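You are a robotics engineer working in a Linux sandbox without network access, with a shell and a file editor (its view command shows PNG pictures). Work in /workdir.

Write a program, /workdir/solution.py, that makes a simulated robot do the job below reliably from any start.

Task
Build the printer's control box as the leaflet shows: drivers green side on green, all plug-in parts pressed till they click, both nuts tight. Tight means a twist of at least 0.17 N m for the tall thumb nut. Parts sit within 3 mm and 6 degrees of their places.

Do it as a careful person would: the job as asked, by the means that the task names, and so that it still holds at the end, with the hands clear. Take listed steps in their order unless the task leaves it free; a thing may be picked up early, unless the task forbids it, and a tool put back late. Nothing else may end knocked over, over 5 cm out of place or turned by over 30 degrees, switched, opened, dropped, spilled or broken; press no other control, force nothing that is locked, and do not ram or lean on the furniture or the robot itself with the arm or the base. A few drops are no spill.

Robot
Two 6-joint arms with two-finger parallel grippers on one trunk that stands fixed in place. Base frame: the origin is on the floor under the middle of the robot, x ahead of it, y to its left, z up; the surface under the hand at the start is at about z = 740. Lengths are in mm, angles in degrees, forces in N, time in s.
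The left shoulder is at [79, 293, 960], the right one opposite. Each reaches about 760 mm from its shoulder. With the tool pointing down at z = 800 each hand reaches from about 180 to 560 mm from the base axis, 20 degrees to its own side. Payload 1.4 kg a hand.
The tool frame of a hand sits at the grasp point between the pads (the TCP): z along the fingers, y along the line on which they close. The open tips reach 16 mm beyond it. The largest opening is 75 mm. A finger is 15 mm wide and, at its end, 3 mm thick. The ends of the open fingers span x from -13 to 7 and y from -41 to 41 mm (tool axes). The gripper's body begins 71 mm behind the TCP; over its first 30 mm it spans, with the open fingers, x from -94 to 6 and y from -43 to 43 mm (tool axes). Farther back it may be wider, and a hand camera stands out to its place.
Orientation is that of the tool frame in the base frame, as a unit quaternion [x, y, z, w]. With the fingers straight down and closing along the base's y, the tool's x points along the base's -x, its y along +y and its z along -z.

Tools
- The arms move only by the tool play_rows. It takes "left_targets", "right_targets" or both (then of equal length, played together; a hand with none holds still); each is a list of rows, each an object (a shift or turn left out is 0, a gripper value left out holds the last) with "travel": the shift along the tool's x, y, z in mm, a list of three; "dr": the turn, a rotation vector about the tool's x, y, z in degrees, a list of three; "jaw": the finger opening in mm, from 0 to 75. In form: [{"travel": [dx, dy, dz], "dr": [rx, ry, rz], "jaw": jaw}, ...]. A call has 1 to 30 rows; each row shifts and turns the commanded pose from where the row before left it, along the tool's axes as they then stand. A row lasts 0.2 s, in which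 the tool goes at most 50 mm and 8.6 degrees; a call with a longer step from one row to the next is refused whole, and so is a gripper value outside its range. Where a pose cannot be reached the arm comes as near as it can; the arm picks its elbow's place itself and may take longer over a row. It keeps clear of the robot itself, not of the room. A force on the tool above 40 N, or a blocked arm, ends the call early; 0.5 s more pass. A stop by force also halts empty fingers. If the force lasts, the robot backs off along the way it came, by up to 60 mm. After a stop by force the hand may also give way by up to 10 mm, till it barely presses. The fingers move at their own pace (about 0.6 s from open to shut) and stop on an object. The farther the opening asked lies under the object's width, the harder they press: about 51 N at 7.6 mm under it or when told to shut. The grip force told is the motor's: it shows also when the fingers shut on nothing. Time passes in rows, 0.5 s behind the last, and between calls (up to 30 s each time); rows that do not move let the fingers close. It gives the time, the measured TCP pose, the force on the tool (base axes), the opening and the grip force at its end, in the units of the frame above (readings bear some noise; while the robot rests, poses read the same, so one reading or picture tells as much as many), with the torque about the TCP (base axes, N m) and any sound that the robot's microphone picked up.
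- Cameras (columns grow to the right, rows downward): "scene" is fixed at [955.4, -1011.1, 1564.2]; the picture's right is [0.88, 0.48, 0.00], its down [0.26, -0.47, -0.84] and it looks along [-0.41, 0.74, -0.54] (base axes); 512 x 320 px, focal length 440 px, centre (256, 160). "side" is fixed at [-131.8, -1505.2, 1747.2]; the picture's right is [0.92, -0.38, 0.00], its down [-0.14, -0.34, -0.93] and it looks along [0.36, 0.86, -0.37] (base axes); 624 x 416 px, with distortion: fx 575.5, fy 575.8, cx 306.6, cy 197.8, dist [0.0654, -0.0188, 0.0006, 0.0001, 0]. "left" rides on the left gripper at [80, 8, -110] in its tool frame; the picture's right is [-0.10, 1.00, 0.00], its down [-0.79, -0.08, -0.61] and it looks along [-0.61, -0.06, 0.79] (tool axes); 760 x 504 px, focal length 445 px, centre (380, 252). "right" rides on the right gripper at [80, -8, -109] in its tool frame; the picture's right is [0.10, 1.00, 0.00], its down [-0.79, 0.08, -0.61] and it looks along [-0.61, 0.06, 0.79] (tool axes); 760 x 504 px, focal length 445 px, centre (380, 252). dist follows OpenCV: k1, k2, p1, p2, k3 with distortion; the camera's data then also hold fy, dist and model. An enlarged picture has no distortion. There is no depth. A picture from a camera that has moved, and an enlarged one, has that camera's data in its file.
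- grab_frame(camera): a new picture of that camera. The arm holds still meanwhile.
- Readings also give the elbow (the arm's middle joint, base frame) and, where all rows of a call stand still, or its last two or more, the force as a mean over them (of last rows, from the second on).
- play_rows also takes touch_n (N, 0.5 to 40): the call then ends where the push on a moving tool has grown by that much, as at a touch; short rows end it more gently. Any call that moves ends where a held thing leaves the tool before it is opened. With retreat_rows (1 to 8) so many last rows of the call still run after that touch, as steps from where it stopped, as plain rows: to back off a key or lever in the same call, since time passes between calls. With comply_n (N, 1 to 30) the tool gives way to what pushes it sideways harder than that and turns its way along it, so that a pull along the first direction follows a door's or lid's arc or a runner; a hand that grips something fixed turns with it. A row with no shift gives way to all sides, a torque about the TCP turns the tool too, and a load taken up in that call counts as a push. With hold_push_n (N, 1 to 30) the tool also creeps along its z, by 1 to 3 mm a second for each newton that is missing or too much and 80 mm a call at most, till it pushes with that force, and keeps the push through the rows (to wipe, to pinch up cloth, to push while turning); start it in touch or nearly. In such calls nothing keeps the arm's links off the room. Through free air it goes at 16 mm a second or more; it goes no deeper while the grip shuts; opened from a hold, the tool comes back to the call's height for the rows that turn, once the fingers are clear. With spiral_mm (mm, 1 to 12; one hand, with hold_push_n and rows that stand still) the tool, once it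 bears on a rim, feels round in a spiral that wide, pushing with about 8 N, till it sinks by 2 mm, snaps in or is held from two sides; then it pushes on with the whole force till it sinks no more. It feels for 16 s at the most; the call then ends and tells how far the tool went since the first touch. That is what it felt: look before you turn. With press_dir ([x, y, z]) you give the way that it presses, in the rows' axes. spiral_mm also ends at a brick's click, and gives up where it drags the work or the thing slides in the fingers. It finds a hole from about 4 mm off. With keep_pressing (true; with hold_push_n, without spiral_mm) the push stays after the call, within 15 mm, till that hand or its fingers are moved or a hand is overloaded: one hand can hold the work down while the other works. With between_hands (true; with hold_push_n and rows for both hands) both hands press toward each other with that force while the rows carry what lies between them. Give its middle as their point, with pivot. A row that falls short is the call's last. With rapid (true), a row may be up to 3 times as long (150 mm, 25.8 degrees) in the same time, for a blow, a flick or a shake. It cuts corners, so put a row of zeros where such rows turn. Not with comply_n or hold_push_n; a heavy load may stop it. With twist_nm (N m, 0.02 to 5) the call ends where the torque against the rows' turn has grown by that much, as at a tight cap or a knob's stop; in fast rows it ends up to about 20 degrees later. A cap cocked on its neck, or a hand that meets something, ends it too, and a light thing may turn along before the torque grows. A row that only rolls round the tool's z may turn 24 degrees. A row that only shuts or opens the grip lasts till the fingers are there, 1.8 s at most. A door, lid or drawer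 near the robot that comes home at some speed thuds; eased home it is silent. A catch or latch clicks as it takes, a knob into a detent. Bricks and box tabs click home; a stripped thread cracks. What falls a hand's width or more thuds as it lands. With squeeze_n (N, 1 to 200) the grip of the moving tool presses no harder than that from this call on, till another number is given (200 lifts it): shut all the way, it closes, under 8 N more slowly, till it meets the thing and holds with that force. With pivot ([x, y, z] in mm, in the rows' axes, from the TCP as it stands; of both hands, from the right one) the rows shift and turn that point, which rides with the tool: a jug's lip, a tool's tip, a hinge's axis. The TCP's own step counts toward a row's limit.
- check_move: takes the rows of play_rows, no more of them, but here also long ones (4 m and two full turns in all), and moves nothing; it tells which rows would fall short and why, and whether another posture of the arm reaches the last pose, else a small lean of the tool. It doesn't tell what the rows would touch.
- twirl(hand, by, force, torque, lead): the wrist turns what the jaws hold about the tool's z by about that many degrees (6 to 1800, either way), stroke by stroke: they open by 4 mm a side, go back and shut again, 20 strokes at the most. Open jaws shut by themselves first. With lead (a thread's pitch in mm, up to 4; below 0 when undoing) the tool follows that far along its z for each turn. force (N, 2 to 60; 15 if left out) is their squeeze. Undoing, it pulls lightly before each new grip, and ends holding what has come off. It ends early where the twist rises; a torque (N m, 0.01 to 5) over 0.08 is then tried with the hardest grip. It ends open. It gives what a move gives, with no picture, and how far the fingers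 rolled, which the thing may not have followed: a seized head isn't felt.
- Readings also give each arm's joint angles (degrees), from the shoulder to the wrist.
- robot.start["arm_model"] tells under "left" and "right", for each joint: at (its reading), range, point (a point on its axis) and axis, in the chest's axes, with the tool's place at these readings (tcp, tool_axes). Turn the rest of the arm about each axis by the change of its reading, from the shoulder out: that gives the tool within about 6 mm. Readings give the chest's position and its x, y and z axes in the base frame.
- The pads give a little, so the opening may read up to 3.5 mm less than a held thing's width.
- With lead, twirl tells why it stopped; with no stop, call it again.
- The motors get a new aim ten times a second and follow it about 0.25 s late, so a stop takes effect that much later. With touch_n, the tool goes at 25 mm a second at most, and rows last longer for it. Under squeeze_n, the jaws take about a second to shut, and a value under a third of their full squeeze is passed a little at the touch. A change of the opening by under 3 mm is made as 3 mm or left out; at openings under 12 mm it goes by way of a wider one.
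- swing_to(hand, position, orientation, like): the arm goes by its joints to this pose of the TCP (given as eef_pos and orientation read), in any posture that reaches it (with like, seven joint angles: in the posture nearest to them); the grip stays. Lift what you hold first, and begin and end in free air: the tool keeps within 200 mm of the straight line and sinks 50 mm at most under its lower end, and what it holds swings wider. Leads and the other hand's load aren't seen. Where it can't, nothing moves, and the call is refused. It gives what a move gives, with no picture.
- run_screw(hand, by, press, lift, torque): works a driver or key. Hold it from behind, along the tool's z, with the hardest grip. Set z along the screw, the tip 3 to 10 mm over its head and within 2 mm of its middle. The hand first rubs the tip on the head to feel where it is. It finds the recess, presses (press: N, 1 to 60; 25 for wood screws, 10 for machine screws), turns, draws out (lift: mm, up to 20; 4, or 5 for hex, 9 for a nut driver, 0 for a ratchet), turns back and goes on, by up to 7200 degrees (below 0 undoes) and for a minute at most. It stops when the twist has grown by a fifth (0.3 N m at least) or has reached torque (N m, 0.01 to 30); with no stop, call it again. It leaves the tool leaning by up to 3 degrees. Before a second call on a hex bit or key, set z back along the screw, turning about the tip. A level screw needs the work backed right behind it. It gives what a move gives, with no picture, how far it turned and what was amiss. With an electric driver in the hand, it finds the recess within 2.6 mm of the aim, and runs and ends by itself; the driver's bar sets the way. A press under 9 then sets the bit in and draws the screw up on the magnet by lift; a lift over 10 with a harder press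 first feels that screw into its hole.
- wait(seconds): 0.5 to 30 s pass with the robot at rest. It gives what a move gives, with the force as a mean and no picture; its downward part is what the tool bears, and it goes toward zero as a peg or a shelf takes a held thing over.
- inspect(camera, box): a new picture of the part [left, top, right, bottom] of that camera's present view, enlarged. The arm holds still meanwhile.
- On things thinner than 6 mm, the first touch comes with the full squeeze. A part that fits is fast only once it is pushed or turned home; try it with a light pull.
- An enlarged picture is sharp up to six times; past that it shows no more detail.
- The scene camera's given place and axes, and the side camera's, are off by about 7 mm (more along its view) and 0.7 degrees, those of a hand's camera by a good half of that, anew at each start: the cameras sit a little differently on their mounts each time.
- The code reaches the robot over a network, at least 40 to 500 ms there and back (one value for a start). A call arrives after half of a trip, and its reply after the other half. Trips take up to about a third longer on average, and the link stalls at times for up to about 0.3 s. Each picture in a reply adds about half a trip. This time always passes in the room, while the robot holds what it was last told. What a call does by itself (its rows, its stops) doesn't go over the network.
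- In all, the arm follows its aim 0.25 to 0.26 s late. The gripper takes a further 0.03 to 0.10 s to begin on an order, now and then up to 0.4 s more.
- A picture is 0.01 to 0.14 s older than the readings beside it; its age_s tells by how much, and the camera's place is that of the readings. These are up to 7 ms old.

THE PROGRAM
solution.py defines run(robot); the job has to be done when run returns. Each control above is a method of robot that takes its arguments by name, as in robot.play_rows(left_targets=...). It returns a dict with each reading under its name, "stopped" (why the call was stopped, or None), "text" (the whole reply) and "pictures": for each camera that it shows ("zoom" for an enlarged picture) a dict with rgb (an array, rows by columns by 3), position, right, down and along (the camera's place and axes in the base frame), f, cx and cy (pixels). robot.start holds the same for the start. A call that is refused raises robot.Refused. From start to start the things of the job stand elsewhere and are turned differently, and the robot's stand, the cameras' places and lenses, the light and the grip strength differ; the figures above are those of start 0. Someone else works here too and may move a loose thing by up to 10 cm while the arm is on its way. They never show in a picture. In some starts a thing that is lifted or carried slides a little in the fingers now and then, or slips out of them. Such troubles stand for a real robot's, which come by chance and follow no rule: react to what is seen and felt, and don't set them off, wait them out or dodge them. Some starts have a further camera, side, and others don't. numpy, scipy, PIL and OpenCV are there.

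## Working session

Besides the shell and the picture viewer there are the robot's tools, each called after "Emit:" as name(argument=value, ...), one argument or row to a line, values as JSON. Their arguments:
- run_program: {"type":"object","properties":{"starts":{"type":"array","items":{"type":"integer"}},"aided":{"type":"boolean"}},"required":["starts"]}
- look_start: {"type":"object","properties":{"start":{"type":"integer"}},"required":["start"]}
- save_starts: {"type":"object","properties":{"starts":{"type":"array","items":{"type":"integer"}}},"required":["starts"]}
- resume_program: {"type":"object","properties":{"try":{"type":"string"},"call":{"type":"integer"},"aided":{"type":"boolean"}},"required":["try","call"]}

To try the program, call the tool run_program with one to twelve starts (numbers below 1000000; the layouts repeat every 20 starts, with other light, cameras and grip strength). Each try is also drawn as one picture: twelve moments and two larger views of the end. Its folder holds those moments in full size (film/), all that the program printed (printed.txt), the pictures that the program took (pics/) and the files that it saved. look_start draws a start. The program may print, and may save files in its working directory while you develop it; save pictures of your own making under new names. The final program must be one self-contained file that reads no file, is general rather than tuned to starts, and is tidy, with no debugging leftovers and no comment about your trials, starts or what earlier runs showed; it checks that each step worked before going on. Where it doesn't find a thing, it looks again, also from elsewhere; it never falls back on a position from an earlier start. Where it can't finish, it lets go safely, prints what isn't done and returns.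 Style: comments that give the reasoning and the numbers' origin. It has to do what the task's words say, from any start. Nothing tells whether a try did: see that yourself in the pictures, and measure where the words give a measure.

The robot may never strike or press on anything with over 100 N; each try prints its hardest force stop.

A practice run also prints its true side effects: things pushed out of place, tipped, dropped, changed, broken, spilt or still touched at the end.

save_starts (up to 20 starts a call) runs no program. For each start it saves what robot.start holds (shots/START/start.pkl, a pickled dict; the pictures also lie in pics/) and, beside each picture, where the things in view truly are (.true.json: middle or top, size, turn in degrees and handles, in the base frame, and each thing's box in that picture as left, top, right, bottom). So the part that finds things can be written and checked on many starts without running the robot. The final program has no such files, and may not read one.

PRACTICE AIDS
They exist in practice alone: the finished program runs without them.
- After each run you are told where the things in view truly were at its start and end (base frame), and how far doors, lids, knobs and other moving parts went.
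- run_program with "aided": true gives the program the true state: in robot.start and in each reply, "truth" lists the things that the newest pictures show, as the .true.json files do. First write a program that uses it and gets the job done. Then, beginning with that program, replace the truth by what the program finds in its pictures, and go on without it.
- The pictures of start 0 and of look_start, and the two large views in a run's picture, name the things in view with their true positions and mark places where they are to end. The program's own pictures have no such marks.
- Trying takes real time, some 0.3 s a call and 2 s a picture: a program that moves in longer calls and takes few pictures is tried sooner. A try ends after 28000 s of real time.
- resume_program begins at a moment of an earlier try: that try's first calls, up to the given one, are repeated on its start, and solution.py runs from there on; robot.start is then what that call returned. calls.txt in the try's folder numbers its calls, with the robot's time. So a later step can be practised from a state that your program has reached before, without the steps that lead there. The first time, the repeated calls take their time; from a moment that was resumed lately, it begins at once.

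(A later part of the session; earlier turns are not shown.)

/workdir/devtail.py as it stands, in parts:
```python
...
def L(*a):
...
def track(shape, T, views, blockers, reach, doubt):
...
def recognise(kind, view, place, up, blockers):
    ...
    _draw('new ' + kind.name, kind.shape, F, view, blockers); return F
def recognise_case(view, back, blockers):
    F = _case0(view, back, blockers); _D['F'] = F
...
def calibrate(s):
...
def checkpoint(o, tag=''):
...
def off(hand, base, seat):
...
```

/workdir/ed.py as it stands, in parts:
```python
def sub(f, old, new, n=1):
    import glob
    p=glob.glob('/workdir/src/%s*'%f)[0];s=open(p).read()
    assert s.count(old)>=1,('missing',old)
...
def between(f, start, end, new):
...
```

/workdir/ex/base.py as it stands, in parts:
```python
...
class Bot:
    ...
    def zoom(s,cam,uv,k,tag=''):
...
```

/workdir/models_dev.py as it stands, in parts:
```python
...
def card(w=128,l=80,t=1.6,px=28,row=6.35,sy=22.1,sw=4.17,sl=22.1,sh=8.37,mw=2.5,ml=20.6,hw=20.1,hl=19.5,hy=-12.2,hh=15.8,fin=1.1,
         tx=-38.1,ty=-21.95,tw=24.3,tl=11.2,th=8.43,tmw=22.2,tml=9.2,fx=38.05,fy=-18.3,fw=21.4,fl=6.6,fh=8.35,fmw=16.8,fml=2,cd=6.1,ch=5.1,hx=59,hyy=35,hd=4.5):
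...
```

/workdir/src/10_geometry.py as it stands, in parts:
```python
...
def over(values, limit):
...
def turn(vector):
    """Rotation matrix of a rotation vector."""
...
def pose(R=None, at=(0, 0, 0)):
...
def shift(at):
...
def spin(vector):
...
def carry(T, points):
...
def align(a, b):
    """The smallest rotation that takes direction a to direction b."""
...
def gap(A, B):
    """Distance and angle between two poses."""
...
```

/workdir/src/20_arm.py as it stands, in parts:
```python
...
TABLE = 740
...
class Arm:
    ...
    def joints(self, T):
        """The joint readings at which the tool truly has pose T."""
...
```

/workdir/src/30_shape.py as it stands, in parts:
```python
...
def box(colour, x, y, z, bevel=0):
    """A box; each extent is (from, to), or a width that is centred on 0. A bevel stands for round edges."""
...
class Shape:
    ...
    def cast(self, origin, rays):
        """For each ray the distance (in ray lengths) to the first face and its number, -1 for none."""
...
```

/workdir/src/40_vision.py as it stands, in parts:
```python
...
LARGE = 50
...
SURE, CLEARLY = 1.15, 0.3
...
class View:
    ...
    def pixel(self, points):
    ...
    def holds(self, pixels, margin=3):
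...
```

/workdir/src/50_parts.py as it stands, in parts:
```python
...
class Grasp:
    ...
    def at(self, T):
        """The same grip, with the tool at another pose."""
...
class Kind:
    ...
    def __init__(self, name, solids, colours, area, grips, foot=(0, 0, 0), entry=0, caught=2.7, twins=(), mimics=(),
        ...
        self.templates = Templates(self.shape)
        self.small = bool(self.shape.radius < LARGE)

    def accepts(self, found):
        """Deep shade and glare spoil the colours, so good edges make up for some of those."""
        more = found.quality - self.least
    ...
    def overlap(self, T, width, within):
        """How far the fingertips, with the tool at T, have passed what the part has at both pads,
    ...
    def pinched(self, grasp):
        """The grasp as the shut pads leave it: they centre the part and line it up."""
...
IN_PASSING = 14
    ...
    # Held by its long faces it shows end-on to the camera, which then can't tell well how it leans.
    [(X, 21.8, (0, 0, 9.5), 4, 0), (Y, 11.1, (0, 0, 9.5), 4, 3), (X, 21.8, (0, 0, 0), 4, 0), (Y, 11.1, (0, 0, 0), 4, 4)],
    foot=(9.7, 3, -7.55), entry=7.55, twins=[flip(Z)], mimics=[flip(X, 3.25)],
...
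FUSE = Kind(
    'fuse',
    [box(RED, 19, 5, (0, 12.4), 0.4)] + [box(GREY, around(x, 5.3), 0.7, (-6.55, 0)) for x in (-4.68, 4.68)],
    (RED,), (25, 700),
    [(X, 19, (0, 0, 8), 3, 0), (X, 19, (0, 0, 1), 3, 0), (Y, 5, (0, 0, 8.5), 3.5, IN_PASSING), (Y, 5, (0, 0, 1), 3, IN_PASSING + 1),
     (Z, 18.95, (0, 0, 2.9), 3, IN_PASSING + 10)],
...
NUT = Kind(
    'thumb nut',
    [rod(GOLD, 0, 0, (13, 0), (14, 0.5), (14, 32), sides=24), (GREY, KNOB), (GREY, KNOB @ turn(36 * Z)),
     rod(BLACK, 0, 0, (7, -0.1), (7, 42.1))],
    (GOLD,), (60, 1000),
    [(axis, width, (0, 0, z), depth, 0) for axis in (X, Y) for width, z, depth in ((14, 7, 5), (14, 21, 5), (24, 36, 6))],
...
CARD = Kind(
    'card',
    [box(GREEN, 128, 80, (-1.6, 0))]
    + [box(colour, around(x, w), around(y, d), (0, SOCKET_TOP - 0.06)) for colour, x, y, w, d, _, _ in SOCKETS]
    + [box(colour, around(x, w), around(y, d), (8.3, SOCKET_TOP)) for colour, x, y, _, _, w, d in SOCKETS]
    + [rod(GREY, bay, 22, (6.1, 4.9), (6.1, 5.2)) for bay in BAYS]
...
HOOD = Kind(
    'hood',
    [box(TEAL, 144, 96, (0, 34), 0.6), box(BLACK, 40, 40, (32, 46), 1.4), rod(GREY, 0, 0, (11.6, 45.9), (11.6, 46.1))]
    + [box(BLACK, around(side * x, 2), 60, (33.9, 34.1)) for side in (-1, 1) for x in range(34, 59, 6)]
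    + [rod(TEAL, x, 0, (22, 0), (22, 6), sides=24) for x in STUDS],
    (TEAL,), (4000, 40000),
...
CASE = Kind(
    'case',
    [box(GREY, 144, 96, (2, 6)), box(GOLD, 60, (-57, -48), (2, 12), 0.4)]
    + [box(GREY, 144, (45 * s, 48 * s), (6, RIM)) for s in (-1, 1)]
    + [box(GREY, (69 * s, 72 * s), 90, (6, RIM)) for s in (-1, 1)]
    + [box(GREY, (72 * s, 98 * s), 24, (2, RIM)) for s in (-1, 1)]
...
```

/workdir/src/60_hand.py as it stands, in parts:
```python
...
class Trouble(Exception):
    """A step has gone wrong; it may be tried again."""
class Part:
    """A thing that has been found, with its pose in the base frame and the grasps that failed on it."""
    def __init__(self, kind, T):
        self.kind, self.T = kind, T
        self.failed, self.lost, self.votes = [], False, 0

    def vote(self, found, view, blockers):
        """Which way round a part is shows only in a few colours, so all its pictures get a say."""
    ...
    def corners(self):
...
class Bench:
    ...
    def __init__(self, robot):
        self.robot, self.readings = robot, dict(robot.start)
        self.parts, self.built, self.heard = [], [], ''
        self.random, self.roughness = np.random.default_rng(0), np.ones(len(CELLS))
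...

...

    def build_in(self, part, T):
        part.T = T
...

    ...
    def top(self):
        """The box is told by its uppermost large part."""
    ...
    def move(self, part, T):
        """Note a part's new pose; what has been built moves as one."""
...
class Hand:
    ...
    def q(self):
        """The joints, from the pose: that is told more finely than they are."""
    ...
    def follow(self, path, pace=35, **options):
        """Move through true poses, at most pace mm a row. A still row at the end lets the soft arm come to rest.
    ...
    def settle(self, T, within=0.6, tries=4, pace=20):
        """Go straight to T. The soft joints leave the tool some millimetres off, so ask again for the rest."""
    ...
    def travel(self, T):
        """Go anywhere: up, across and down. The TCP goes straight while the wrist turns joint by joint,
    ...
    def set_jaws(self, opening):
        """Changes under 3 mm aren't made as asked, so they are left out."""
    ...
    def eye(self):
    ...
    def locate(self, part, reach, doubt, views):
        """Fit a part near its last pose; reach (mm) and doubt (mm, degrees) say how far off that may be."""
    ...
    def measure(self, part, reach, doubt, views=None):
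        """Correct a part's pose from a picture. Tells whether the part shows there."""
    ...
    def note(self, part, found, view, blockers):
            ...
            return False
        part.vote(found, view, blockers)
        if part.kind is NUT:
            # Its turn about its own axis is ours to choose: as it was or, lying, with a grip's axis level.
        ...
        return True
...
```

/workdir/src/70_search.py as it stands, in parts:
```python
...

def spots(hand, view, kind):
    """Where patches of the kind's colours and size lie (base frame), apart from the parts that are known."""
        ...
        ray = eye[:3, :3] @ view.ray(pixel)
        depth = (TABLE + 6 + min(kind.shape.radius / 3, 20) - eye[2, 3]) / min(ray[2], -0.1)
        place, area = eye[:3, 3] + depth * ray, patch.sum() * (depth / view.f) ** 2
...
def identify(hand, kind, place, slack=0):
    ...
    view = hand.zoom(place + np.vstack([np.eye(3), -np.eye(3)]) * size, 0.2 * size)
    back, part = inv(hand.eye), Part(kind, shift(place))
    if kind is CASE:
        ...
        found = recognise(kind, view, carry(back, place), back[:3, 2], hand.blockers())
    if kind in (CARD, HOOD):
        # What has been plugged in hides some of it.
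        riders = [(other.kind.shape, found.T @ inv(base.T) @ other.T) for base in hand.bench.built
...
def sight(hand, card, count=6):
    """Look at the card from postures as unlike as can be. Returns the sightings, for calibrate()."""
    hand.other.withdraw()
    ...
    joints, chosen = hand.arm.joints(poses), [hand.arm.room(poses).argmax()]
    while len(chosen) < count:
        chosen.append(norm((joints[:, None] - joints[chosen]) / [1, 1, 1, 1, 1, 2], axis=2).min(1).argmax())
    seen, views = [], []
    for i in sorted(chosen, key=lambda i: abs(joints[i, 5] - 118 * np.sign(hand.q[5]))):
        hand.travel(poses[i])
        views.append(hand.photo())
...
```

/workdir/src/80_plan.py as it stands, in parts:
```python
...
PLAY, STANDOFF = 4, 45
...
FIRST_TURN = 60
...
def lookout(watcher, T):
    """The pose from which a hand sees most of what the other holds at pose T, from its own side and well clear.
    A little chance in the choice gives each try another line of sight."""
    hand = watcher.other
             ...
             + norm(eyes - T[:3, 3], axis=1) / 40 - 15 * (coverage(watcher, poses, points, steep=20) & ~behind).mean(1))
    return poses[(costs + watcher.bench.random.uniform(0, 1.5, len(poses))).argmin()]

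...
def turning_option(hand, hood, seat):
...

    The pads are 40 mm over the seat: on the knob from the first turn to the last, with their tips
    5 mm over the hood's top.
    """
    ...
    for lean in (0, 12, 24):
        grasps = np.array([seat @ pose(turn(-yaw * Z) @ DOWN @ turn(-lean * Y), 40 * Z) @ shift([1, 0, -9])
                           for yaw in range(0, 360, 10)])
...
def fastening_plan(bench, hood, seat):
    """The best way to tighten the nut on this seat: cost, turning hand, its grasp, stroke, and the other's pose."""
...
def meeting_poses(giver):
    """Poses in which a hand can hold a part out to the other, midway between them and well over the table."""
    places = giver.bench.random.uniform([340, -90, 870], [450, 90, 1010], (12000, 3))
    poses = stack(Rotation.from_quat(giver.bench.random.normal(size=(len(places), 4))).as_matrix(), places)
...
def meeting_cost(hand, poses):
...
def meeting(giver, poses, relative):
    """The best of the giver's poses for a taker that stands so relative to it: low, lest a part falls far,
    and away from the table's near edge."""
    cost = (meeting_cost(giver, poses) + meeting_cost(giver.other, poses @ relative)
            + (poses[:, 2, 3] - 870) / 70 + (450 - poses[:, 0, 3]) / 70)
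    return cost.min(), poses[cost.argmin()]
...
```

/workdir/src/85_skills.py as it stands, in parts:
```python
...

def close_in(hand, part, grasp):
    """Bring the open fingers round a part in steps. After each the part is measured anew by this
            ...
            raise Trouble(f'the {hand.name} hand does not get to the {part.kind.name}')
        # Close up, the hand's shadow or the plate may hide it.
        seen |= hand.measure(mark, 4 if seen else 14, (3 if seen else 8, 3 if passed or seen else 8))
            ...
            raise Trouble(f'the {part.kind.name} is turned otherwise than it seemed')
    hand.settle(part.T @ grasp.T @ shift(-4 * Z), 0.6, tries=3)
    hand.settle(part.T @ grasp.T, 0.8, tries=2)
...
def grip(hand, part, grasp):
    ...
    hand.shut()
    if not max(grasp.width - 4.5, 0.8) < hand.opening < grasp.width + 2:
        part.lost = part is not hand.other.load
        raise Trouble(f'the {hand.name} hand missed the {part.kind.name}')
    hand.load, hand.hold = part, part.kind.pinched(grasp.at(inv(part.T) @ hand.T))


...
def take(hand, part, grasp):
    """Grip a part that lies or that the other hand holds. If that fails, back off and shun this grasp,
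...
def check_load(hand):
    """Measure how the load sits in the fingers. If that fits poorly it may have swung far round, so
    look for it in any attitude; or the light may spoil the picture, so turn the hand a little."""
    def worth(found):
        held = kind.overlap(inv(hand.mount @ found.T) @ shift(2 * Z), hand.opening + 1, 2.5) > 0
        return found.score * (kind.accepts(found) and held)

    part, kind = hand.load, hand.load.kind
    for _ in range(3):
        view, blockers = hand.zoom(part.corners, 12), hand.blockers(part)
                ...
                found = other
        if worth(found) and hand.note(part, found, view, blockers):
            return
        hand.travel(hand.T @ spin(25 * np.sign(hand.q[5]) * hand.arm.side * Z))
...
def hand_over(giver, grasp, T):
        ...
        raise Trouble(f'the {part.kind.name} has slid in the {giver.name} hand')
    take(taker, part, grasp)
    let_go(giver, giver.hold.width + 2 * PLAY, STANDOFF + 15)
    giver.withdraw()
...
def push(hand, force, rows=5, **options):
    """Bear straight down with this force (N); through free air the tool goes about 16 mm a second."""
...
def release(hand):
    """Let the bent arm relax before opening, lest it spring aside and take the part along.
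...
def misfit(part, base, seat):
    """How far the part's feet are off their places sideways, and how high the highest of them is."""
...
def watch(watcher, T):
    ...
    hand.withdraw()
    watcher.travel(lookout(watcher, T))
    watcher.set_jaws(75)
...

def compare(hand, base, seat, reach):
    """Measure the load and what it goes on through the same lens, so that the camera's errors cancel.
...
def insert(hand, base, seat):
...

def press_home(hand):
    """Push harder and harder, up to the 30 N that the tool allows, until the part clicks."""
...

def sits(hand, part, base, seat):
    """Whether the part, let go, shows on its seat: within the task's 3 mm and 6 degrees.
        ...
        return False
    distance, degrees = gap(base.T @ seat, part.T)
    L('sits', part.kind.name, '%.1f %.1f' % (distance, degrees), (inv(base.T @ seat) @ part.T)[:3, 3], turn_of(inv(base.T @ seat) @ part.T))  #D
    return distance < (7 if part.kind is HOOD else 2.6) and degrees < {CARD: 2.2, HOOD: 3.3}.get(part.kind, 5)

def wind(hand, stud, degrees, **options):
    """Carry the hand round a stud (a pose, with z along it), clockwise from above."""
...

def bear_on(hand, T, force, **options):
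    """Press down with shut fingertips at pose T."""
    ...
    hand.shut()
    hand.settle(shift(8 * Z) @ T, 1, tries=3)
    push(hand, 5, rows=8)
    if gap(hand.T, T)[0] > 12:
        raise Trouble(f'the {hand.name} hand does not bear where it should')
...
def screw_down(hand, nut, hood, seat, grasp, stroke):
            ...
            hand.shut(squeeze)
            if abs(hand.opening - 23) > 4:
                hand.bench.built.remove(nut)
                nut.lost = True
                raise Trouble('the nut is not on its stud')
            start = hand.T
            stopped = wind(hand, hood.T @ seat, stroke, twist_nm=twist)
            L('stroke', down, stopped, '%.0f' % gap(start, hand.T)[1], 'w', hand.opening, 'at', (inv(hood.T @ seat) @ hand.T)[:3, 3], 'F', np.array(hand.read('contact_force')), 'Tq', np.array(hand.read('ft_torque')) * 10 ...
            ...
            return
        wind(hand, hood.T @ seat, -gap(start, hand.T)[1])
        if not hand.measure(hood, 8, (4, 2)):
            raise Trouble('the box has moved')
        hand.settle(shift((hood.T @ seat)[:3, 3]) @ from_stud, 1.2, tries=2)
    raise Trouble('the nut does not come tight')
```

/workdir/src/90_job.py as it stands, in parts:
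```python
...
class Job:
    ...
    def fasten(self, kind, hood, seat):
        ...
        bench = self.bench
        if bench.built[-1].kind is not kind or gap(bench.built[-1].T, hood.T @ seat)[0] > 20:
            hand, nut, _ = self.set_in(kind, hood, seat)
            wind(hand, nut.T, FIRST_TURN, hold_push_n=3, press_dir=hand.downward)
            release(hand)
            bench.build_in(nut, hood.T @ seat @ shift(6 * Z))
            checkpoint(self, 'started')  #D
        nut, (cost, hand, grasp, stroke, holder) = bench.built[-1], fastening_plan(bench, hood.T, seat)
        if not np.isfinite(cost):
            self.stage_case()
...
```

```bash
cd /workdir && cat > /tmp/e.py <<'EOF'
import sys; sys.path.insert(0,'/workdir')
from ed import *
# --- nuts
sub('80','''    The pads are 40 mm over the seat: on the knob from the first turn to the last, with their tips
    5 mm over the hood's top.''','''    The pads are 41 mm over the seat, more if they lean: on the knob from the first turn to the last,
    with the lowest corner of their tips 6 mm over the hood's top.''')
sub('80','turn(-lean * Y), 40 * Z)','turn(-lean * Y), (41 + lean / 8) * Z)')
between('85','def wind(','def bear_on','''def circling(T, stud, degrees):
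    """Poses that carry T round a stud (a pose, with z along it), clockwise from above."""
    return [stud @ spin(-step * Z) @ inv(stud) @ T for step in np.linspace(0, degrees, int(degrees / 7.5) + 2)]


''')
sub('85','''    hand.settle(shift(8 * Z) @ T, 1, tries=3)
    push(hand, 5, rows=8)
    if gap(hand.T, T)[0] > 12:''','''    hand.settle(shift(12 * Z) @ T, 1, tries=3)
    push(hand, 5, rows=10)
    # One hand may see a place up to 10 mm from where the other does.
    if gap(hand.T, shift(5 * Z) @ T)[0] > 17:''')
sub('85','''            if abs(hand.opening - 23) > 4:
                hand.bench.built.remove(nut)
                nut.lost = True
                raise Trouble('the nut is not on its stud')
            start = hand.T
            stopped = wind(hand, hood.T @ seat, stroke, twist_nm=twist)''','''            if abs(hand.opening - 23) > 4:
                hand.bench.built.remove(nut)
                nut.lost = True
                raise Trouble('the fingers do not find the nut on its stud')
            start = hand.T
            stopped = hand.follow(circling(start, hood.T @ seat, stroke)[1:], twist_nm=twist)''')
sub('85','''        wind(hand, hood.T @ seat, -gap(start, hand.T)[1])
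''','''        # The way back leads over the knob's top: an open finger that caught on the hood would drag the box along.
        back = circling(shift((hood.T @ seat)[:3, 3]) @ from_stud, hood.T @ seat, gap(start, hand.T)[1])[::-1]
        hand.follow([shift(14 * Z) @ T for T in [hand.T] + back])
''')
sub('85','from_stud, 1.2, tries=2)','from_stud, 1.5, tries=3)')
sub('90','''        if bench.built[-1].kind is not kind or gap(bench.built[-1].T, hood.T @ seat)[0] > 20:
            hand, nut, _ = self.set_in(kind, hood, seat)
            wind(hand, nut.T, FIRST_TURN, hold_push_n=3, press_dir=hand.downward)
            release(hand)
            bench.build_in(nut, hood.T @ seat @ shift(6 * Z))
            checkpoint(self, 'started')  #D
        nut, (cost, hand, grasp, stroke, holder) = bench.built[-1], fastening_plan(bench, hood.T, seat)
''','''        nut = next((part for part in bench.parts if part.kind is kind and part.T[2, 2] > 0.95
                    and gap(part.T, hood.T @ seat @ shift(3 * Z))[0] < 12), None)
        if not nut:
            hand, nut, _ = self.set_in(kind, hood, seat)
            hand.follow(circling(hand.T, nut.T, FIRST_TURN)[1:], hold_push_n=3, press_dir=hand.downward)
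            release(hand)
        if nut not in bench.built:
            bench.build_in(nut, hood.T @ seat @ shift(6 * Z))
            checkpoint(self, 'started')  #D
        cost, hand, grasp, stroke, holder = fastening_plan(bench, hood.T, seat)
''')
# --- parts on the hood
sub('50','''        self.small = bool(self.shape.radius < LARGE)
''','''        self.small = bool(self.shape.radius < LARGE)
        # About how high its middle lies over the table; most parts lie on a board of 6 mm.
        self.rise = 6 + min(self.shape.radius / 3, 20)
''')
sub('70','''def spots(hand''','''def depth_of(bench, kind, eye, ray):
    """How far along a line of sight a part of this kind lies: on the table or, if it has fallen there, on the hood."""
    floor = TABLE
    for hood in (part for part in bench.parts if part.kind is HOOD and kind.small):
        depth = HOOD.bulk.cast(carry(inv(hood.T), eye), ray[None] @ hood.T[:3, :3])[0][0]
        if np.isfinite(depth) and eye[2] + depth * ray[2] > hood.T[2, 3] + 30:
            floor = eye[2] + depth * ray[2]
    return (floor + kind.rise - eye[2]) / min(ray[2], -0.1)


def spots(hand''')
sub('70','depth = (TABLE + 6 + min(kind.shape.radius / 3, 20) - eye[2, 3]) / min(ray[2], -0.1)','depth = depth_of(hand.bench, kind, eye[:3, 3], ray)')
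between('70','''    if kind in (CARD, HOOD):
        # What has''','def recognise_case','''    base = next((other for other in bench.built if other.kind is kind), None)
    if kind in (CARD, HOOD) and base and base.lost:
        # In the box it lies level and as high as before, and what has been plugged in hides some of it.
        middle, up = carry(found.T, kind.shape.middle), back[:3, 2]
        along = (base.middle[2] - hand.eye[2, 3]) / min(middle @ up, -1)
        T = shift(along * middle) @ pose(align(found.T[:3, 2], up), 0 * Z) @ shift(-middle) @ found.T
        riders = [(other.kind.shape, T @ inv(base.T) @ other.T) for other in bench.built if other.kind.small]
        found = track(kind.shape, T, [view], hand.blockers() + riders, 12, (4, (1.5, 1.5, 3)))
    elif kind in (CARD, HOOD) and found.quality < 0.5 < found.agreement:
        found = track(kind.shape, found.T, [view], hand.blockers(), 8, (4, 3))
    if not hand.note(part, found, view, hand.blockers()):
        return None, 0
    whole = view.holds(view.pixel(carry(found.T, kind.shape.corners))).mean() > (0.5 if kind is CASE else 0.9)
    lying = -20 - slack < part.corners[:, 2].min() + kind.rise - place[2] < 45 + slack
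    sure = found.quality > 0.3 and found.agreement > 0.48
    return (part, found.score) if sure and whole and lying and not bench.knows(part) else (None, 0)


''')
sub('70','back, part = inv(hand.eye), Part(kind, shift(place))','bench, back, part = hand.bench, inv(hand.eye), Part(kind, shift(place))')
sub('60','''    def build_in(self''','''    def knows(self, part):
        """Whether a find is only another sight of a known part. Where parts are built in, a fit may be far off."""
        def within(other):
            return 10 if other not in self.built else 32 if part.kind is NUT else 20 if gap(other.T, part.T)[1] < 12 else 10

        return any(other.kind is part.kind and not other.lost and norm(other.middle - part.middle) < within(other)
                   for other in self.parts)

    def build_in(self''')
# --- watcher
sub('60',"self.parts, self.built, self.heard = [], [], ''","self.parts, self.built, self.lookouts, self.heard = [], [], [], ''")
sub('80','''    A little chance in the choice gives each try another line of sight."""''','''    Each try gets another line of sight, since the lamp's glare may spoil one."""''')
sub('80','''    return poses[(costs + watcher.bench.random.uniform(0, 1.5, len(poses))).argmin()]''','''    best = (costs + sum(4 * (norm(eyes - eye, axis=1) < 110) for eye in watcher.bench.lookouts)).argmin()
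    watcher.bench.lookouts.append(eyes[best])
    return poses[best]''')
between('85','''    watcher.travel(lookout(watcher, T))''','def compare','''    for _ in range(2):
        watcher.travel(lookout(watcher, T))
        watcher.set_jaws(75)
        L('watch', watcher.name, watcher.eye[:3, 3] - card.middle)  #D
        if watcher.measure(card, 14, (8, 3)):
            watcher.measure(bench.built[0], 3, (1, 1))
            return
    card.lost = True
    raise Trouble('the box is not where it was')


''')
# --- calibration
sub('70','''    """Look at the card from postures as unlike as can be. Returns the sightings, for calibrate()."""''','''    """Look at the card from postures as unlike as can be, and from some more if too few of them show it.
    Returns the sightings, for calibrate()."""''')
sub('70','    while len(chosen) < count:','    while len(chosen) < 2 * count:')
sub('70','''    for i in sorted(chosen, key=lambda i: abs(joints[i, 5] - 118 * np.sign(hand.q[5]))):
''','''    for i in sorted(chosen[:count], key=lambda i: abs(joints[i, 5] - 118 * np.sign(hand.q[5]))) + chosen[count:]:
        if len(views) >= count and len(seen) >= count - 1:
            break
''')
# --- terminal grip
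sub('50','''(X, 21.8, (0, 0, 0), 4, 0), (Y, 11.1, (0, 0, 0), 4, 4)],''','''(X, 21.8, (0, 0, 0), 4, 0), (Y, 11.1, (0, 0, 0), 4, 4),
     (Z, 21.6, (0, 0, 3.25), 4, IN_PASSING)],''')
# --- fuse upside down
between('85','def press_home','def sits','''def press_home(hand, base, seat):
    """Push harder and harder, up to the 30 N that the tool allows, until the part clicks."""
    part = hand.load
    sunk = misfit(part, base, seat)[1] < 2
    for force in (12, 19, 24, 27, 30, 30):
        if 'snap' in hand.bench.heard:
            break
        push(hand, force)
    if 'snap' not in hand.bench.heard:
        push(hand, 2)
        if part.kind is FUSE and sunk:
            # Its blades would have stopped it higher up, so they point the other way.
            hand.hold = hand.hold.at(FUSE.mimics[0] @ hand.hold.T)
        else:
            part.failed.append(hand.hold)
        raise Trouble(f'the {part.kind.name} does not click')


''')
sub('90','press_home(hand)','press_home(hand, base, seat)')
sub('85','''    distance, degrees = gap(base.T @ seat, part.T)
''','''    # It can't lie deeper than its seat. If it seems to, its distance from the camera is misjudged.
    ray, deep = part.middle - hand.eye[:3, 3], over(0, (inv(base.T @ seat) @ part.T)[2, 3]) * part.kind.small
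    distance, degrees = gap(base.T @ seat, shift(ray * min(deep, 4) / ray[2]) @ part.T)
''')
# --- grip
sub('85','''    if not max(grasp.width - 4.5, 0.8) < hand.opening < grasp.width + 2:
        part.lost = part is not hand.other.load
''','''    if not max(grasp.width - 4.5, 0.8) < hand.opening < grasp.width + (2 if part.kind.small else 3.5):
        part.lost = part is not hand.other.load
        hand.set_jaws(max(hand.opening, grasp.width) + 2 * PLAY)
''')
sub('85','''    hand.load, hand.hold = part, part.kind.pinched(grasp.at(inv(part.T) @ hand.T))
''','''    hand.load, hand.hold, part.vouched = part, part.kind.pinched(grasp.at(inv(part.T) @ hand.T)), False
''')
# --- close_in
sub('85','''def close_in(hand''','''def first_look(hand, part, degrees):
    """Measure a part that may be some way from where it was. If a small one fits poorly, it may have tumbled."""
    kind, view, blockers = part.kind, hand.zoom(part.corners, 16), hand.blockers(part)
    found = hand.locate(part, 14, (8, degrees), [view])
    if kind.small and found.score < SURE and found.agreement > 0.3:
        other = recognise(kind, view, carry(found.T, kind.shape.middle), None, blockers)
        if other.score > max(found.score + CLEARLY, SURE):
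            found = other
    return hand.note(part, found, view, blockers)


def close_in(hand''')
between('85','''        # Close up, the hand's shadow''','''    hand.settle(part.T @ grasp.T @ shift(-4 * Z)''','''        before = part.T
        if not seen:
            seen = first_look(hand, mark, 3 if passed else 8)
        elif hand.measure(mark, 4, (3, 3)) and back < 20 and gap(before, part.T)[1] > 10:
            # Close up, the hand's shadow or the plate may hide the part, or lead the fit astray.
            hand.bench.move(part, before)
        if back < STANDOFF and not seen:
            part.lost = not passed
            raise Trouble(f'the {part.kind.name} is not where it was')
        if gap(planned, part.T)[1] > 12:
            if passed:
                hand.other.hold = part.kind.pinched(hand.other.hold.at(inv(part.T) @ hand.other.T))
                part.vouched = True
            raise Trouble(f'the {part.kind.name} is turned otherwise than it seemed')
''')
sub('85','''    look for it in any attitude; or the light may spoil the picture, so turn the hand a little."""
    def worth(found):
        held = kind.overlap(inv(hand.mount @ found.T) @ shift(2 * Z), hand.opening + 1, 2.5) > 0
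        return found.score * (kind.accepts(found) and held)
''','''    look for it in any attitude; or the light may spoil the picture, so turn the hand a little.
    The other hand has the better view, so an attitude that it has vouched for stands."""
    def worth(found):
        held = kind.overlap(inv(hand.mount @ found.T) @ shift(2 * Z), hand.opening + 1, 2.5) > 0
        doubted = part.vouched and gap(hand.eye @ found.T, part.T)[1] > 12
        return found.score * (kind.accepts(found) and held and not doubted)
''')
sub('85','''        if worth(found) and hand.note(part, found, view, blockers):
            return''','''        if worth(found) and hand.note(part, found, view, blockers) or part.vouched:
            return''')
sub('85','''    take(taker, part, grasp)
''','''    part.vouched = False
    take(taker, part, grasp)
''')
sub('60','self.failed, self.lost, self.votes = [], False, 0','self.failed, self.lost, self.vouched, self.votes = [], False, False, 0')
sub('60','''        part.vote(found, view, blockers)
''','''        if gap(self.eye @ found.T, part.T)[1] > 60:
            part.votes = 0
        part.vote(found, view, blockers)
''')
# --- meet away from the box
sub('80','[340, -90, 870], [450, 90, 1010], (12000, 3)','[340, -140, 870], [450, 110, 1010], (16000, 3)')
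sub('80','''    and away from the table's near edge."""
    cost = (meeting_cost(giver, poses) + meeting_cost(giver.other, poses @ relative)
            + (poses[:, 2, 3] - 870) / 70 + (450 - poses[:, 0, 3]) / 70)''','''    and away from the table's near edge and from the box."""
    cost = (meeting_cost(giver, poses) + meeting_cost(giver.other, poses @ relative)
            + (poses[:, 2, 3] - 870) / 70 + (450 - poses[:, 0, 3]) / 70
            + over(130, norm((poses - giver.bench.top.T)[:, :2, 3], axis=1)) / 30)''')
EOF
python /tmp/e.py && cat src/10_geometry.py | sed -n 1,89p && sed -n '/def cast/,/def clearance/p' src/30_shape.py && grep -n "def \|^[A-Za-z_.]* = " devtail.py | head -70
```

```text
import contextlib
import functools
import itertools

import cv2
import numpy as np
from numpy.linalg import inv, norm
from scipy.optimize import least_squares
from scipy.spatial import ConvexHull
from scipy.spatial.transform import Rotation


# ---------------------------------------------------------------------------
# Poses: 4 x 4 matrices, millimetres and degrees
# ---------------------------------------------------------------------------

X, Y, Z = np.eye(3)


def unit(v):
    return np.asarray(v, float) / max(norm(v), 1e-9)


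def over(values, limit):
    return np.maximum(values - limit, 0)


def turn(vector):
    """Rotation matrix of a rotation vector."""
    return cv2.Rodrigues(np.radians(np.asarray(vector, float)))[0]


def turn_of(R):
    """Rotation vector of a rotation matrix or pose."""
    return Rotation.from_matrix(R[:3, :3]).as_rotvec(degrees=True)


def pose(R=None, at=(0, 0, 0)):
    T = np.eye(4)
    if R is not None:
        T[:3, :3] = R[:3, :3]
    T[:3, 3] = at
    return T


def shift(at):
    return pose(None, at)


def spin(vector):
    return pose(turn(vector))


def carry(T, points):
    return np.asarray(points, float) @ T[:3, :3].T + T[:3, 3]


def stack(turns, places):
    poses = np.tile(np.eye(4), (len(turns), 1, 1))
    poses[:, :3, :3], poses[:, :3, 3] = turns, places
    return poses


def carry_each(poses, points):
    return points @ np.swapaxes(poses[..., :3, :3], -1, -2) + poses[..., None, :3, 3]


def angle(a, b):
    return np.degrees(np.arccos(np.clip(unit(a) @ unit(b), -1, 1)))


def align(a, b):
    """The smallest rotation that takes direction a to direction b."""
    return turn(unit(np.cross(a, b)) * angle(a, b))


def heading(v):
    return np.degrees(np.arctan2(v[1], v[0]))


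def blend(A, B, share):
    """The pose that lies this share of the way from A to B."""
    return pose(A[:3, :3] @ turn(share * turn_of(inv(A) @ B)),
                A[:3, 3] + share * (B[:3, 3] - A[:3, 3]))


def gap(A, B):
    """Distance and angle between two poses."""
    return norm(A[:3, 3] - B[:3, 3]), norm(turn_of(inv(A) @ B))
    def cast(self, origin, rays):
        """For each ray the distance (in ray lengths) to the first face and its number, -1 for none."""
        slope = self.planes[:, :3] @ np.asarray(rays, np.float32).T
        slope[slope == 0] = 1e-9
        t = -(self.planes @ np.float32([*origin, 1]))[:, None] / slope
        entry = np.where(slope < 0, t, -np.inf)
        near = np.maximum.reduceat(entry, self.first)
        far = np.minimum.reduceat(np.where(slope > 0, t, np.inf), self.first)
        near[(near > far) | (near <= 0)] = np.inf
        solid, depth = near.argmin(0), near.min(0)
        face = np.where(self.owner[:, None] == solid, entry, -np.inf).argmax(0)
        return depth, np.where(np.isfinite(depth), face, -1)

    def clearance(self, points):
6:_D = dict(n=0, log=None, bench=None, fits=[], t0=_tm.time(), truth={}, base=0)
7:def L(*a):
11:KINDS = {k.name: k for k in (DRIVER, TERMINAL, FUSE, NUT, CARD, HOOD, CASE)}
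12:_TN = {'motor driver': 'motor driver', 'terminal block': 'terminal block', 'fuse': 'flat fuse', 'thumb nut': 'tall thumb nut', 'card': 'controller card', 'hood': 'fan hood', 'case': 'controller case'}
14:def _call(self, control, **a):
26:Bench.call = _call
28:def _view(self, picture, white):
30:View.__init__ = _view
31:def _sname(sh):
35:def _draw(tag, shape, F, view, blockers):
41:def _terr(kind, T):
46:def _keep(fn, rec):
49:def track(shape, T, views, blockers, reach, doubt):
56:def recognise(kind, view, place, up, blockers):
60:def recognise_case(view, back, blockers):
64:def _meas(self, part, *a, **k):
68:Hand.measure = _meas
69:def identify(hand, kind, place, *a, **k):
73:def calibrate(s):
76:    def persistent_id(self, o):
80:def _plain(o, memo):
89:def _rich(p, memo):
101:def checkpoint(o, tag=''):
104:def restore(path):
108:def desc(g): return 'w%.0f pad%s a%+.0f'%(g.width,carry(g.T,[1,0,12]),angle(g.T[:3,2],-Z)*np.sign(g.T[2,0]+1e-6))
109:def off(hand, base, seat):
111:def peek(cam, at, half=60, tag='peek'):
116:def tru(name, near=None):
119:def extra(*a): pass
```

```bash
cd /workdir && ls && wc -l src/*.py && cat ex/j1.py && cat mk.sh && cat devtail.py
```

```text
all.txt
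bak_ctx10
bak_ctx11
bak_ctx7a
cks.py
dev.py
devtail.py
ed.py
ev.py
ev2.py
ex
fake.py
hl.sh
kin_test.py
lg.py
lo.sh
lst.py
mk.sh
models_dev.py
mont.py
mt.py
mt2.py
mt3.py
off.py
pf.py
pics
pq.py
rect.py
rs.sh
runs
sh.py
shots
smoke.py
solution.py
src
st.py
start0
stg.py
sv.py
truths.py
v
    89 src/10_geometry.py
   147 src/20_arm.py
   109 src/30_shape.py
   342 src/40_vision.py
   240 src/50_parts.py
   313 src/60_hand.py
   221 src/70_search.py
   246 src/80_plan.py
   353 src/85_skills.py
   267 src/90_job.py
  2327 total
class Late(BaseException): pass
class TooLate(BaseException): pass
REAL, PER = 9500, 900
_call1 = Bench.call
def _call2(self, control, **a):
    if _tm.time() - _D['t0'] > REAL and not _D.get('over'): _D['over'] = True; raise TooLate
    if self.readings['time_s'] > _D.get('limit', 1e9): _D['limit'] = 1e9; raise Late
    return _call1(self, control, **a)
Bench.call = _call2
_att = Job.attempt
def _att2(self, step, *a):
    _D['limit'] = self.bench.readings['time_s'] + PER
    try: return _att(self, step, *a)
    except (Late, Exception) as e:
        L('SKIP', repr(e), _tb.format_exc() if not isinstance(e, (Late, Trouble)) else ''); _print0('SKIP', self.done, repr(e)[:80])
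        if step.__name__ != 'install' or not a[0].small: raise TooLate
        _D['limit'] = 1e9; self.clear_hands(); b = self.bench
        for p in b.built: p.lost = False
        b.parts = [p for p in b.parts if not p.lost]
    finally: _D['limit'] = 1e9
Job.attempt = _att2
def print(*a):
    if str(a[0]).startswith('Trouble'): _D['tr'] = _D.get('tr', 0) + 1
    else: _print0(*a)
_run0 = run
def run(robot):
    _D['robot'] = robot
    try: _run0(robot)
    except TooLate: _print0('cut')
    except Exception as e: L('CRASH', _tb.format_exc()); _print0('CRASH', repr(e)[:100])
    _print0('troubles', _D.get('tr', 0), 'real', round(_tm.time() - _D['t0']), 'cpu', round(_tm.process_time()))
#!/bin/bash
# mk.sh [experiment]: builds solution.py from src (+ harness + experiment)
cd /workdir
if [ -z "$1" ]; then cat src/*.py | grep -v '#D$' > solution.py; else cat src/*.py devtail.py "$@" > solution.py; fi
python -m pyflakes solution.py 2>/dev/null | head; python -c "import ast;ast.parse(open('solution.py').read())"


# ======================= development harness (never part of the final program) =======================
import builtins as _bi, pickle as _pk, time as _tm, os as _os, sys as _sys, traceback as _tb
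np.set_printoptions(precision=1, suppress=True, linewidth=200)
_D = dict(n=0, log=None, bench=None, fits=[], t0=_tm.time(), truth={}, base=0)
def L(*a):
    if _D['log'] is None: _D['log'] = open('log.txt', 'w')
    b = _D['bench']
    _bi.print('%4d %6.0f' % (_D['n'], b.readings.get('time_s', 0) if b else 0), *a, file=_D['log'], flush=True)
KINDS = {k.name: k for k in (DRIVER, TERMINAL, FUSE, NUT, CARD, HOOD, CASE)}
_TN = {'motor driver': 'motor driver', 'terminal block': 'terminal block', 'fuse': 'flat fuse', 'thumb nut': 'tall thumb nut', 'card': 'controller card', 'hood': 'fan hood', 'case': 'controller case'}
_call0 = Bench.call
def _call(self, control, **a):
    _D['bench'] = self; _D['n'] += 1
    r = _call0(self, control, **a)
    if r.get('truth') and control in ('grab_frame', 'inspect'): _D['truth'] = r['truth']
    if control in ('grab_frame', 'inspect'): _D['k'] = _D.get('k', -1) + 1
    else:
        ex = [l for l in r['text'].split('\n') if l and not l.startswith(('time_s', 'left_', 'right_', 'chest', 'left joints', 'right joints', 'truth', 'head pan'))]
        h = a.get('hand') or ('left' if 'left_targets' in a else 'right')
        rows = a.get(h + '_targets', [])
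        L('   .', control if control != 'play_rows' else '', h[0], len(rows), 'd', np.sum([x.get('travel', [0, 0, 0]) for x in rows] + [[0, 0, 0]], 0), [x['jaw'] for x in rows if 'jaw' in x] or '',
          {k: v for k, v in a.items() if 'targets' not in k and k != 'hand'} or '', 'at', np.array(r[h + '_eef_pos']), 'F', np.array(r[h + '_contact_force']), 'w', r[h + '_grip_width'], r['stopped'] or '', ' | '.join(ex)[:300])
    return r
Bench.call = _call
_view0 = View.__init__
def _view(self, picture, white):
    _view0(self, picture, white); self.n = _D['n']; self.rgb = picture['rgb']; self.meta = dict(n=_D['n'], k=_D['k'], f=picture['f'], cx=picture['cx'], cy=picture['cy'], white=white)
View.__init__ = _view
def _sname(sh):
    for k in KINDS.values():
        if sh in k.looks: return k.name
    return ('fingers', round(2 * (np.abs(sh.corners[:, 1]).min() + .2)))
def _draw(tag, shape, F, view, blockers):
    im = view.rgb.copy()
    o = Outline(shape, F.T, view, blockers, 3000)
    for u in view.pixel(carry(F.T, o.points)): cv2.circle(im, (int((u[0] - .5) * 16), int((u[1] - .5) * 16)), 18, (255, 0, 255), -1, cv2.LINE_AA, 4)
    cv2.putText(im, '%d %s q%.2f a%.2f n%d' % (view.n, tag, F.quality, F.agreement, F.count), (5, 24), 0, .8, (255, 255, 0), 2, cv2.LINE_AA)
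    _os.makedirs('fits', exist_ok=True); cv2.imwrite('fits/%04d_%s.jpg' % (view.n, tag.replace(' ', '_')), im[..., ::-1], [1, 85])
def _terr(kind, T):
    ts = [t for t in _D['truth'] if t['name'] == _TN[kind.name]]
    if not ts: return ''
    m = carry(T, kind.shape.middle); t = min(ts, key=lambda t: norm(m - t['centre']))
    return 'vs truth %s yaw %.0f/%.0f tilt %.0f/%.0f' % (m - t['centre'], heading(T[:3, 0]), t['yaw'], angle(T[:3, 2], Z), t['tilt'])
def _keep(fn, rec):
    with open('fits.pkl', 'ab') as f: _pk.dump((fn, rec), f)
_track0, _rec0, _case0, _meas0, _ident0 = track, recognise, recognise_case, Hand.measure, identify
def track(shape, T, views, blockers, reach, doubt):
    F = _track0(shape, T, views, blockers, reach, doubt)
    nut = shape in NUT.looks[1:]
    if nut and F.score <= _D['F'].score: return F
    _D['F'] = F
    _keep('track', dict(shape=_sname(shape), T=T, views=[v.meta for v in views], blockers=[(_sname(s), P) for s, P in blockers], reach=reach, doubt=doubt, out=F.T, q=F.quality, a=F.agreement))
    _draw(str(_sname(shape)), shape, F, views[0], blockers); return F
def recognise(kind, view, place, up, blockers):
    F = _rec0(kind, view, place, up, blockers); _D['F'] = F
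    _keep('recognise', dict(shape=kind.name, views=[view.meta], place=place, up=up, blockers=[(_sname(s), P) for s, P in blockers], out=F.T, q=F.quality, a=F.agreement))
    _draw('new ' + kind.name, kind.shape, F, view, blockers); return F
def recognise_case(view, back, blockers):
    F = _case0(view, back, blockers); _D['F'] = F
    _keep('case', dict(shape='case', views=[view.meta], back=back, blockers=[(_sname(s), P) for s, P in blockers], out=F.T, q=F.quality, a=F.agreement))
    _draw('new case', CASE.shape, F, view, blockers); return F
def _meas(self, part, *a, **k):
    T0 = part.T; ok = _meas0(self, part, *a, **k); F = _D['F']; P = self.eye @ F.T; m = part.kind.shape.middle
    L('measure', self.name[0], part.kind.name, 'OK' if ok else 'BAD', 'q%.2f a%.2f n%d' % (F.quality, F.agreement, F.count), 'moved(tool)', self.T[:3, :3].T @ (carry(P, m) - carry(T0, m)), self.T[:3, :3].T @ turn_of(P @ inv(T0)), _terr(part.kind, P), 'v%.2f' % part.votes if part.kind.handed else '')
    return ok
Hand.measure = _meas
def identify(hand, kind, place, *a, **k):
    p = _ident0(hand, kind, place, *a, **k); F = _D['F']; P = hand.eye @ F.T
    L('identify', hand.name[0], kind.name, 'OK' if p[0] else 'BAD', place, 'q%.2f a%.2f n%d' % (F.quality, F.agreement, F.count), 'low %.0f' % (carry(P, kind.bulk.corners)[:, 2].min() - TABLE), _terr(kind, P)); return p
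_cal0 = calibrate
def calibrate(s):
    r = _cal0(s); L('calibrate', r, [(a.offsets, a.foot_shift) for a in dict.fromkeys(a for a, _, _ in s)]); return r
class _P(_pk.Pickler):
    def persistent_id(self, o):
        if isinstance(o, Kind): return ('kind', o.name)
        if o is _D['robot']: return ('robot', 0)
        if isinstance(o, type) and o.__name__ in ('Bench', 'Hand', 'Arm', 'Part', 'Grasp', 'Job'): return ('cls', o.__name__)
def _plain(o, memo):
    if id(o) in memo: return ('ref', memo[id(o)])
    if isinstance(o, Kind): return ('kind', o.name)
    if o is _D['robot']: return ('robot',)
    if type(o).__name__ in ('Bench', 'Hand', 'Arm', 'Part', 'Grasp', 'Job'):
        memo[id(o)] = k = len(memo); return ('obj', k, type(o).__name__, {a: _plain(v, memo) for a, v in o.__dict__.items() if a != 'readings'})
    if isinstance(o, (list, tuple)): return ('list', isinstance(o, tuple), [_plain(v, memo) for v in o])
    if isinstance(o, dict): return ('dict', [(_plain(k, memo), _plain(v, memo)) for k, v in o.items()])
    return ('val', o)
def _rich(p, memo):
    t = p[0]
    if t == 'ref': return memo[p[1]]
    if t == 'kind': return KINDS[p[1]]
    if t == 'robot': return _D['robot']
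    if t == 'obj':
        memo[p[1]] = o = object.__new__(globals()[p[2]])
        for a, v in p[3].items(): o.__dict__[a] = _rich(v, memo)
        return o
    if t == 'list': return (tuple if p[1] else list)(_rich(v, memo) for v in p[2])
    if t == 'dict': return {_rich(k, memo): _rich(v, memo) for k, v in p[1]}
    return p[1]
def checkpoint(o, tag=''):
    _os.makedirs('ck', exist_ok=True); b = _D['bench']
    _pk.dump((_D['n'], _plain(o, {}), {k: v for k, v in b.readings.items() if k not in ('pictures', 'truth')}), open('ck/%d.pkl' % _D['n'], 'wb')); L('== checkpoint', _D['n'], tag)
def restore(path):
    n, p, r = _pk.load(open(path, 'rb')); o = _rich(p, {}); b = o if isinstance(o, Bench) else o.bench
    b.readings = dict(r); b.readings.update(_D['robot'].start if _D['robot'] else {}); _D['n'] = n; _D['bench'] = b; return o
_print0 = _bi.print
def desc(g): return 'w%.0f pad%s a%+.0f'%(g.width,carry(g.T,[1,0,12]),angle(g.T[:3,2],-Z)*np.sign(g.T[2,0]+1e-6))
def off(hand, base, seat):
    D = inv(base.T @ seat) @ hand.load.T; return 'off %s %s' % (D[:3, 3], turn_of(D))
def peek(cam, at, half=60, tag='peek'):
    """a zoom of the scene camera, for the record only"""
    p = _D['robot'].start['pictures'].get(cam) or _D.get('scene'); d = np.array(at) - p['position']
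    u = np.array([d @ p['right'], d @ p['down']]) / (d @ p['along']) * p['f'] + [p['cx'], p['cy']]
    _D['bench'].call('inspect', camera=cam, box=[float(v) for v in (u[0] - half, u[1] - half * .625, u[0] + half, u[1] + half * .625)])
def tru(name, near=None):
    ts = [t for t in _D['bench'].readings.get('truth', []) if name in t['name'] and (near is None or norm(near.middle - t['centre']) < 40)]
    return ' '.join('<%d %d %d y%d t%d>' % (*t['centre'], t['yaw'], t['tilt']) for t in ts)
def extra(*a): pass
```

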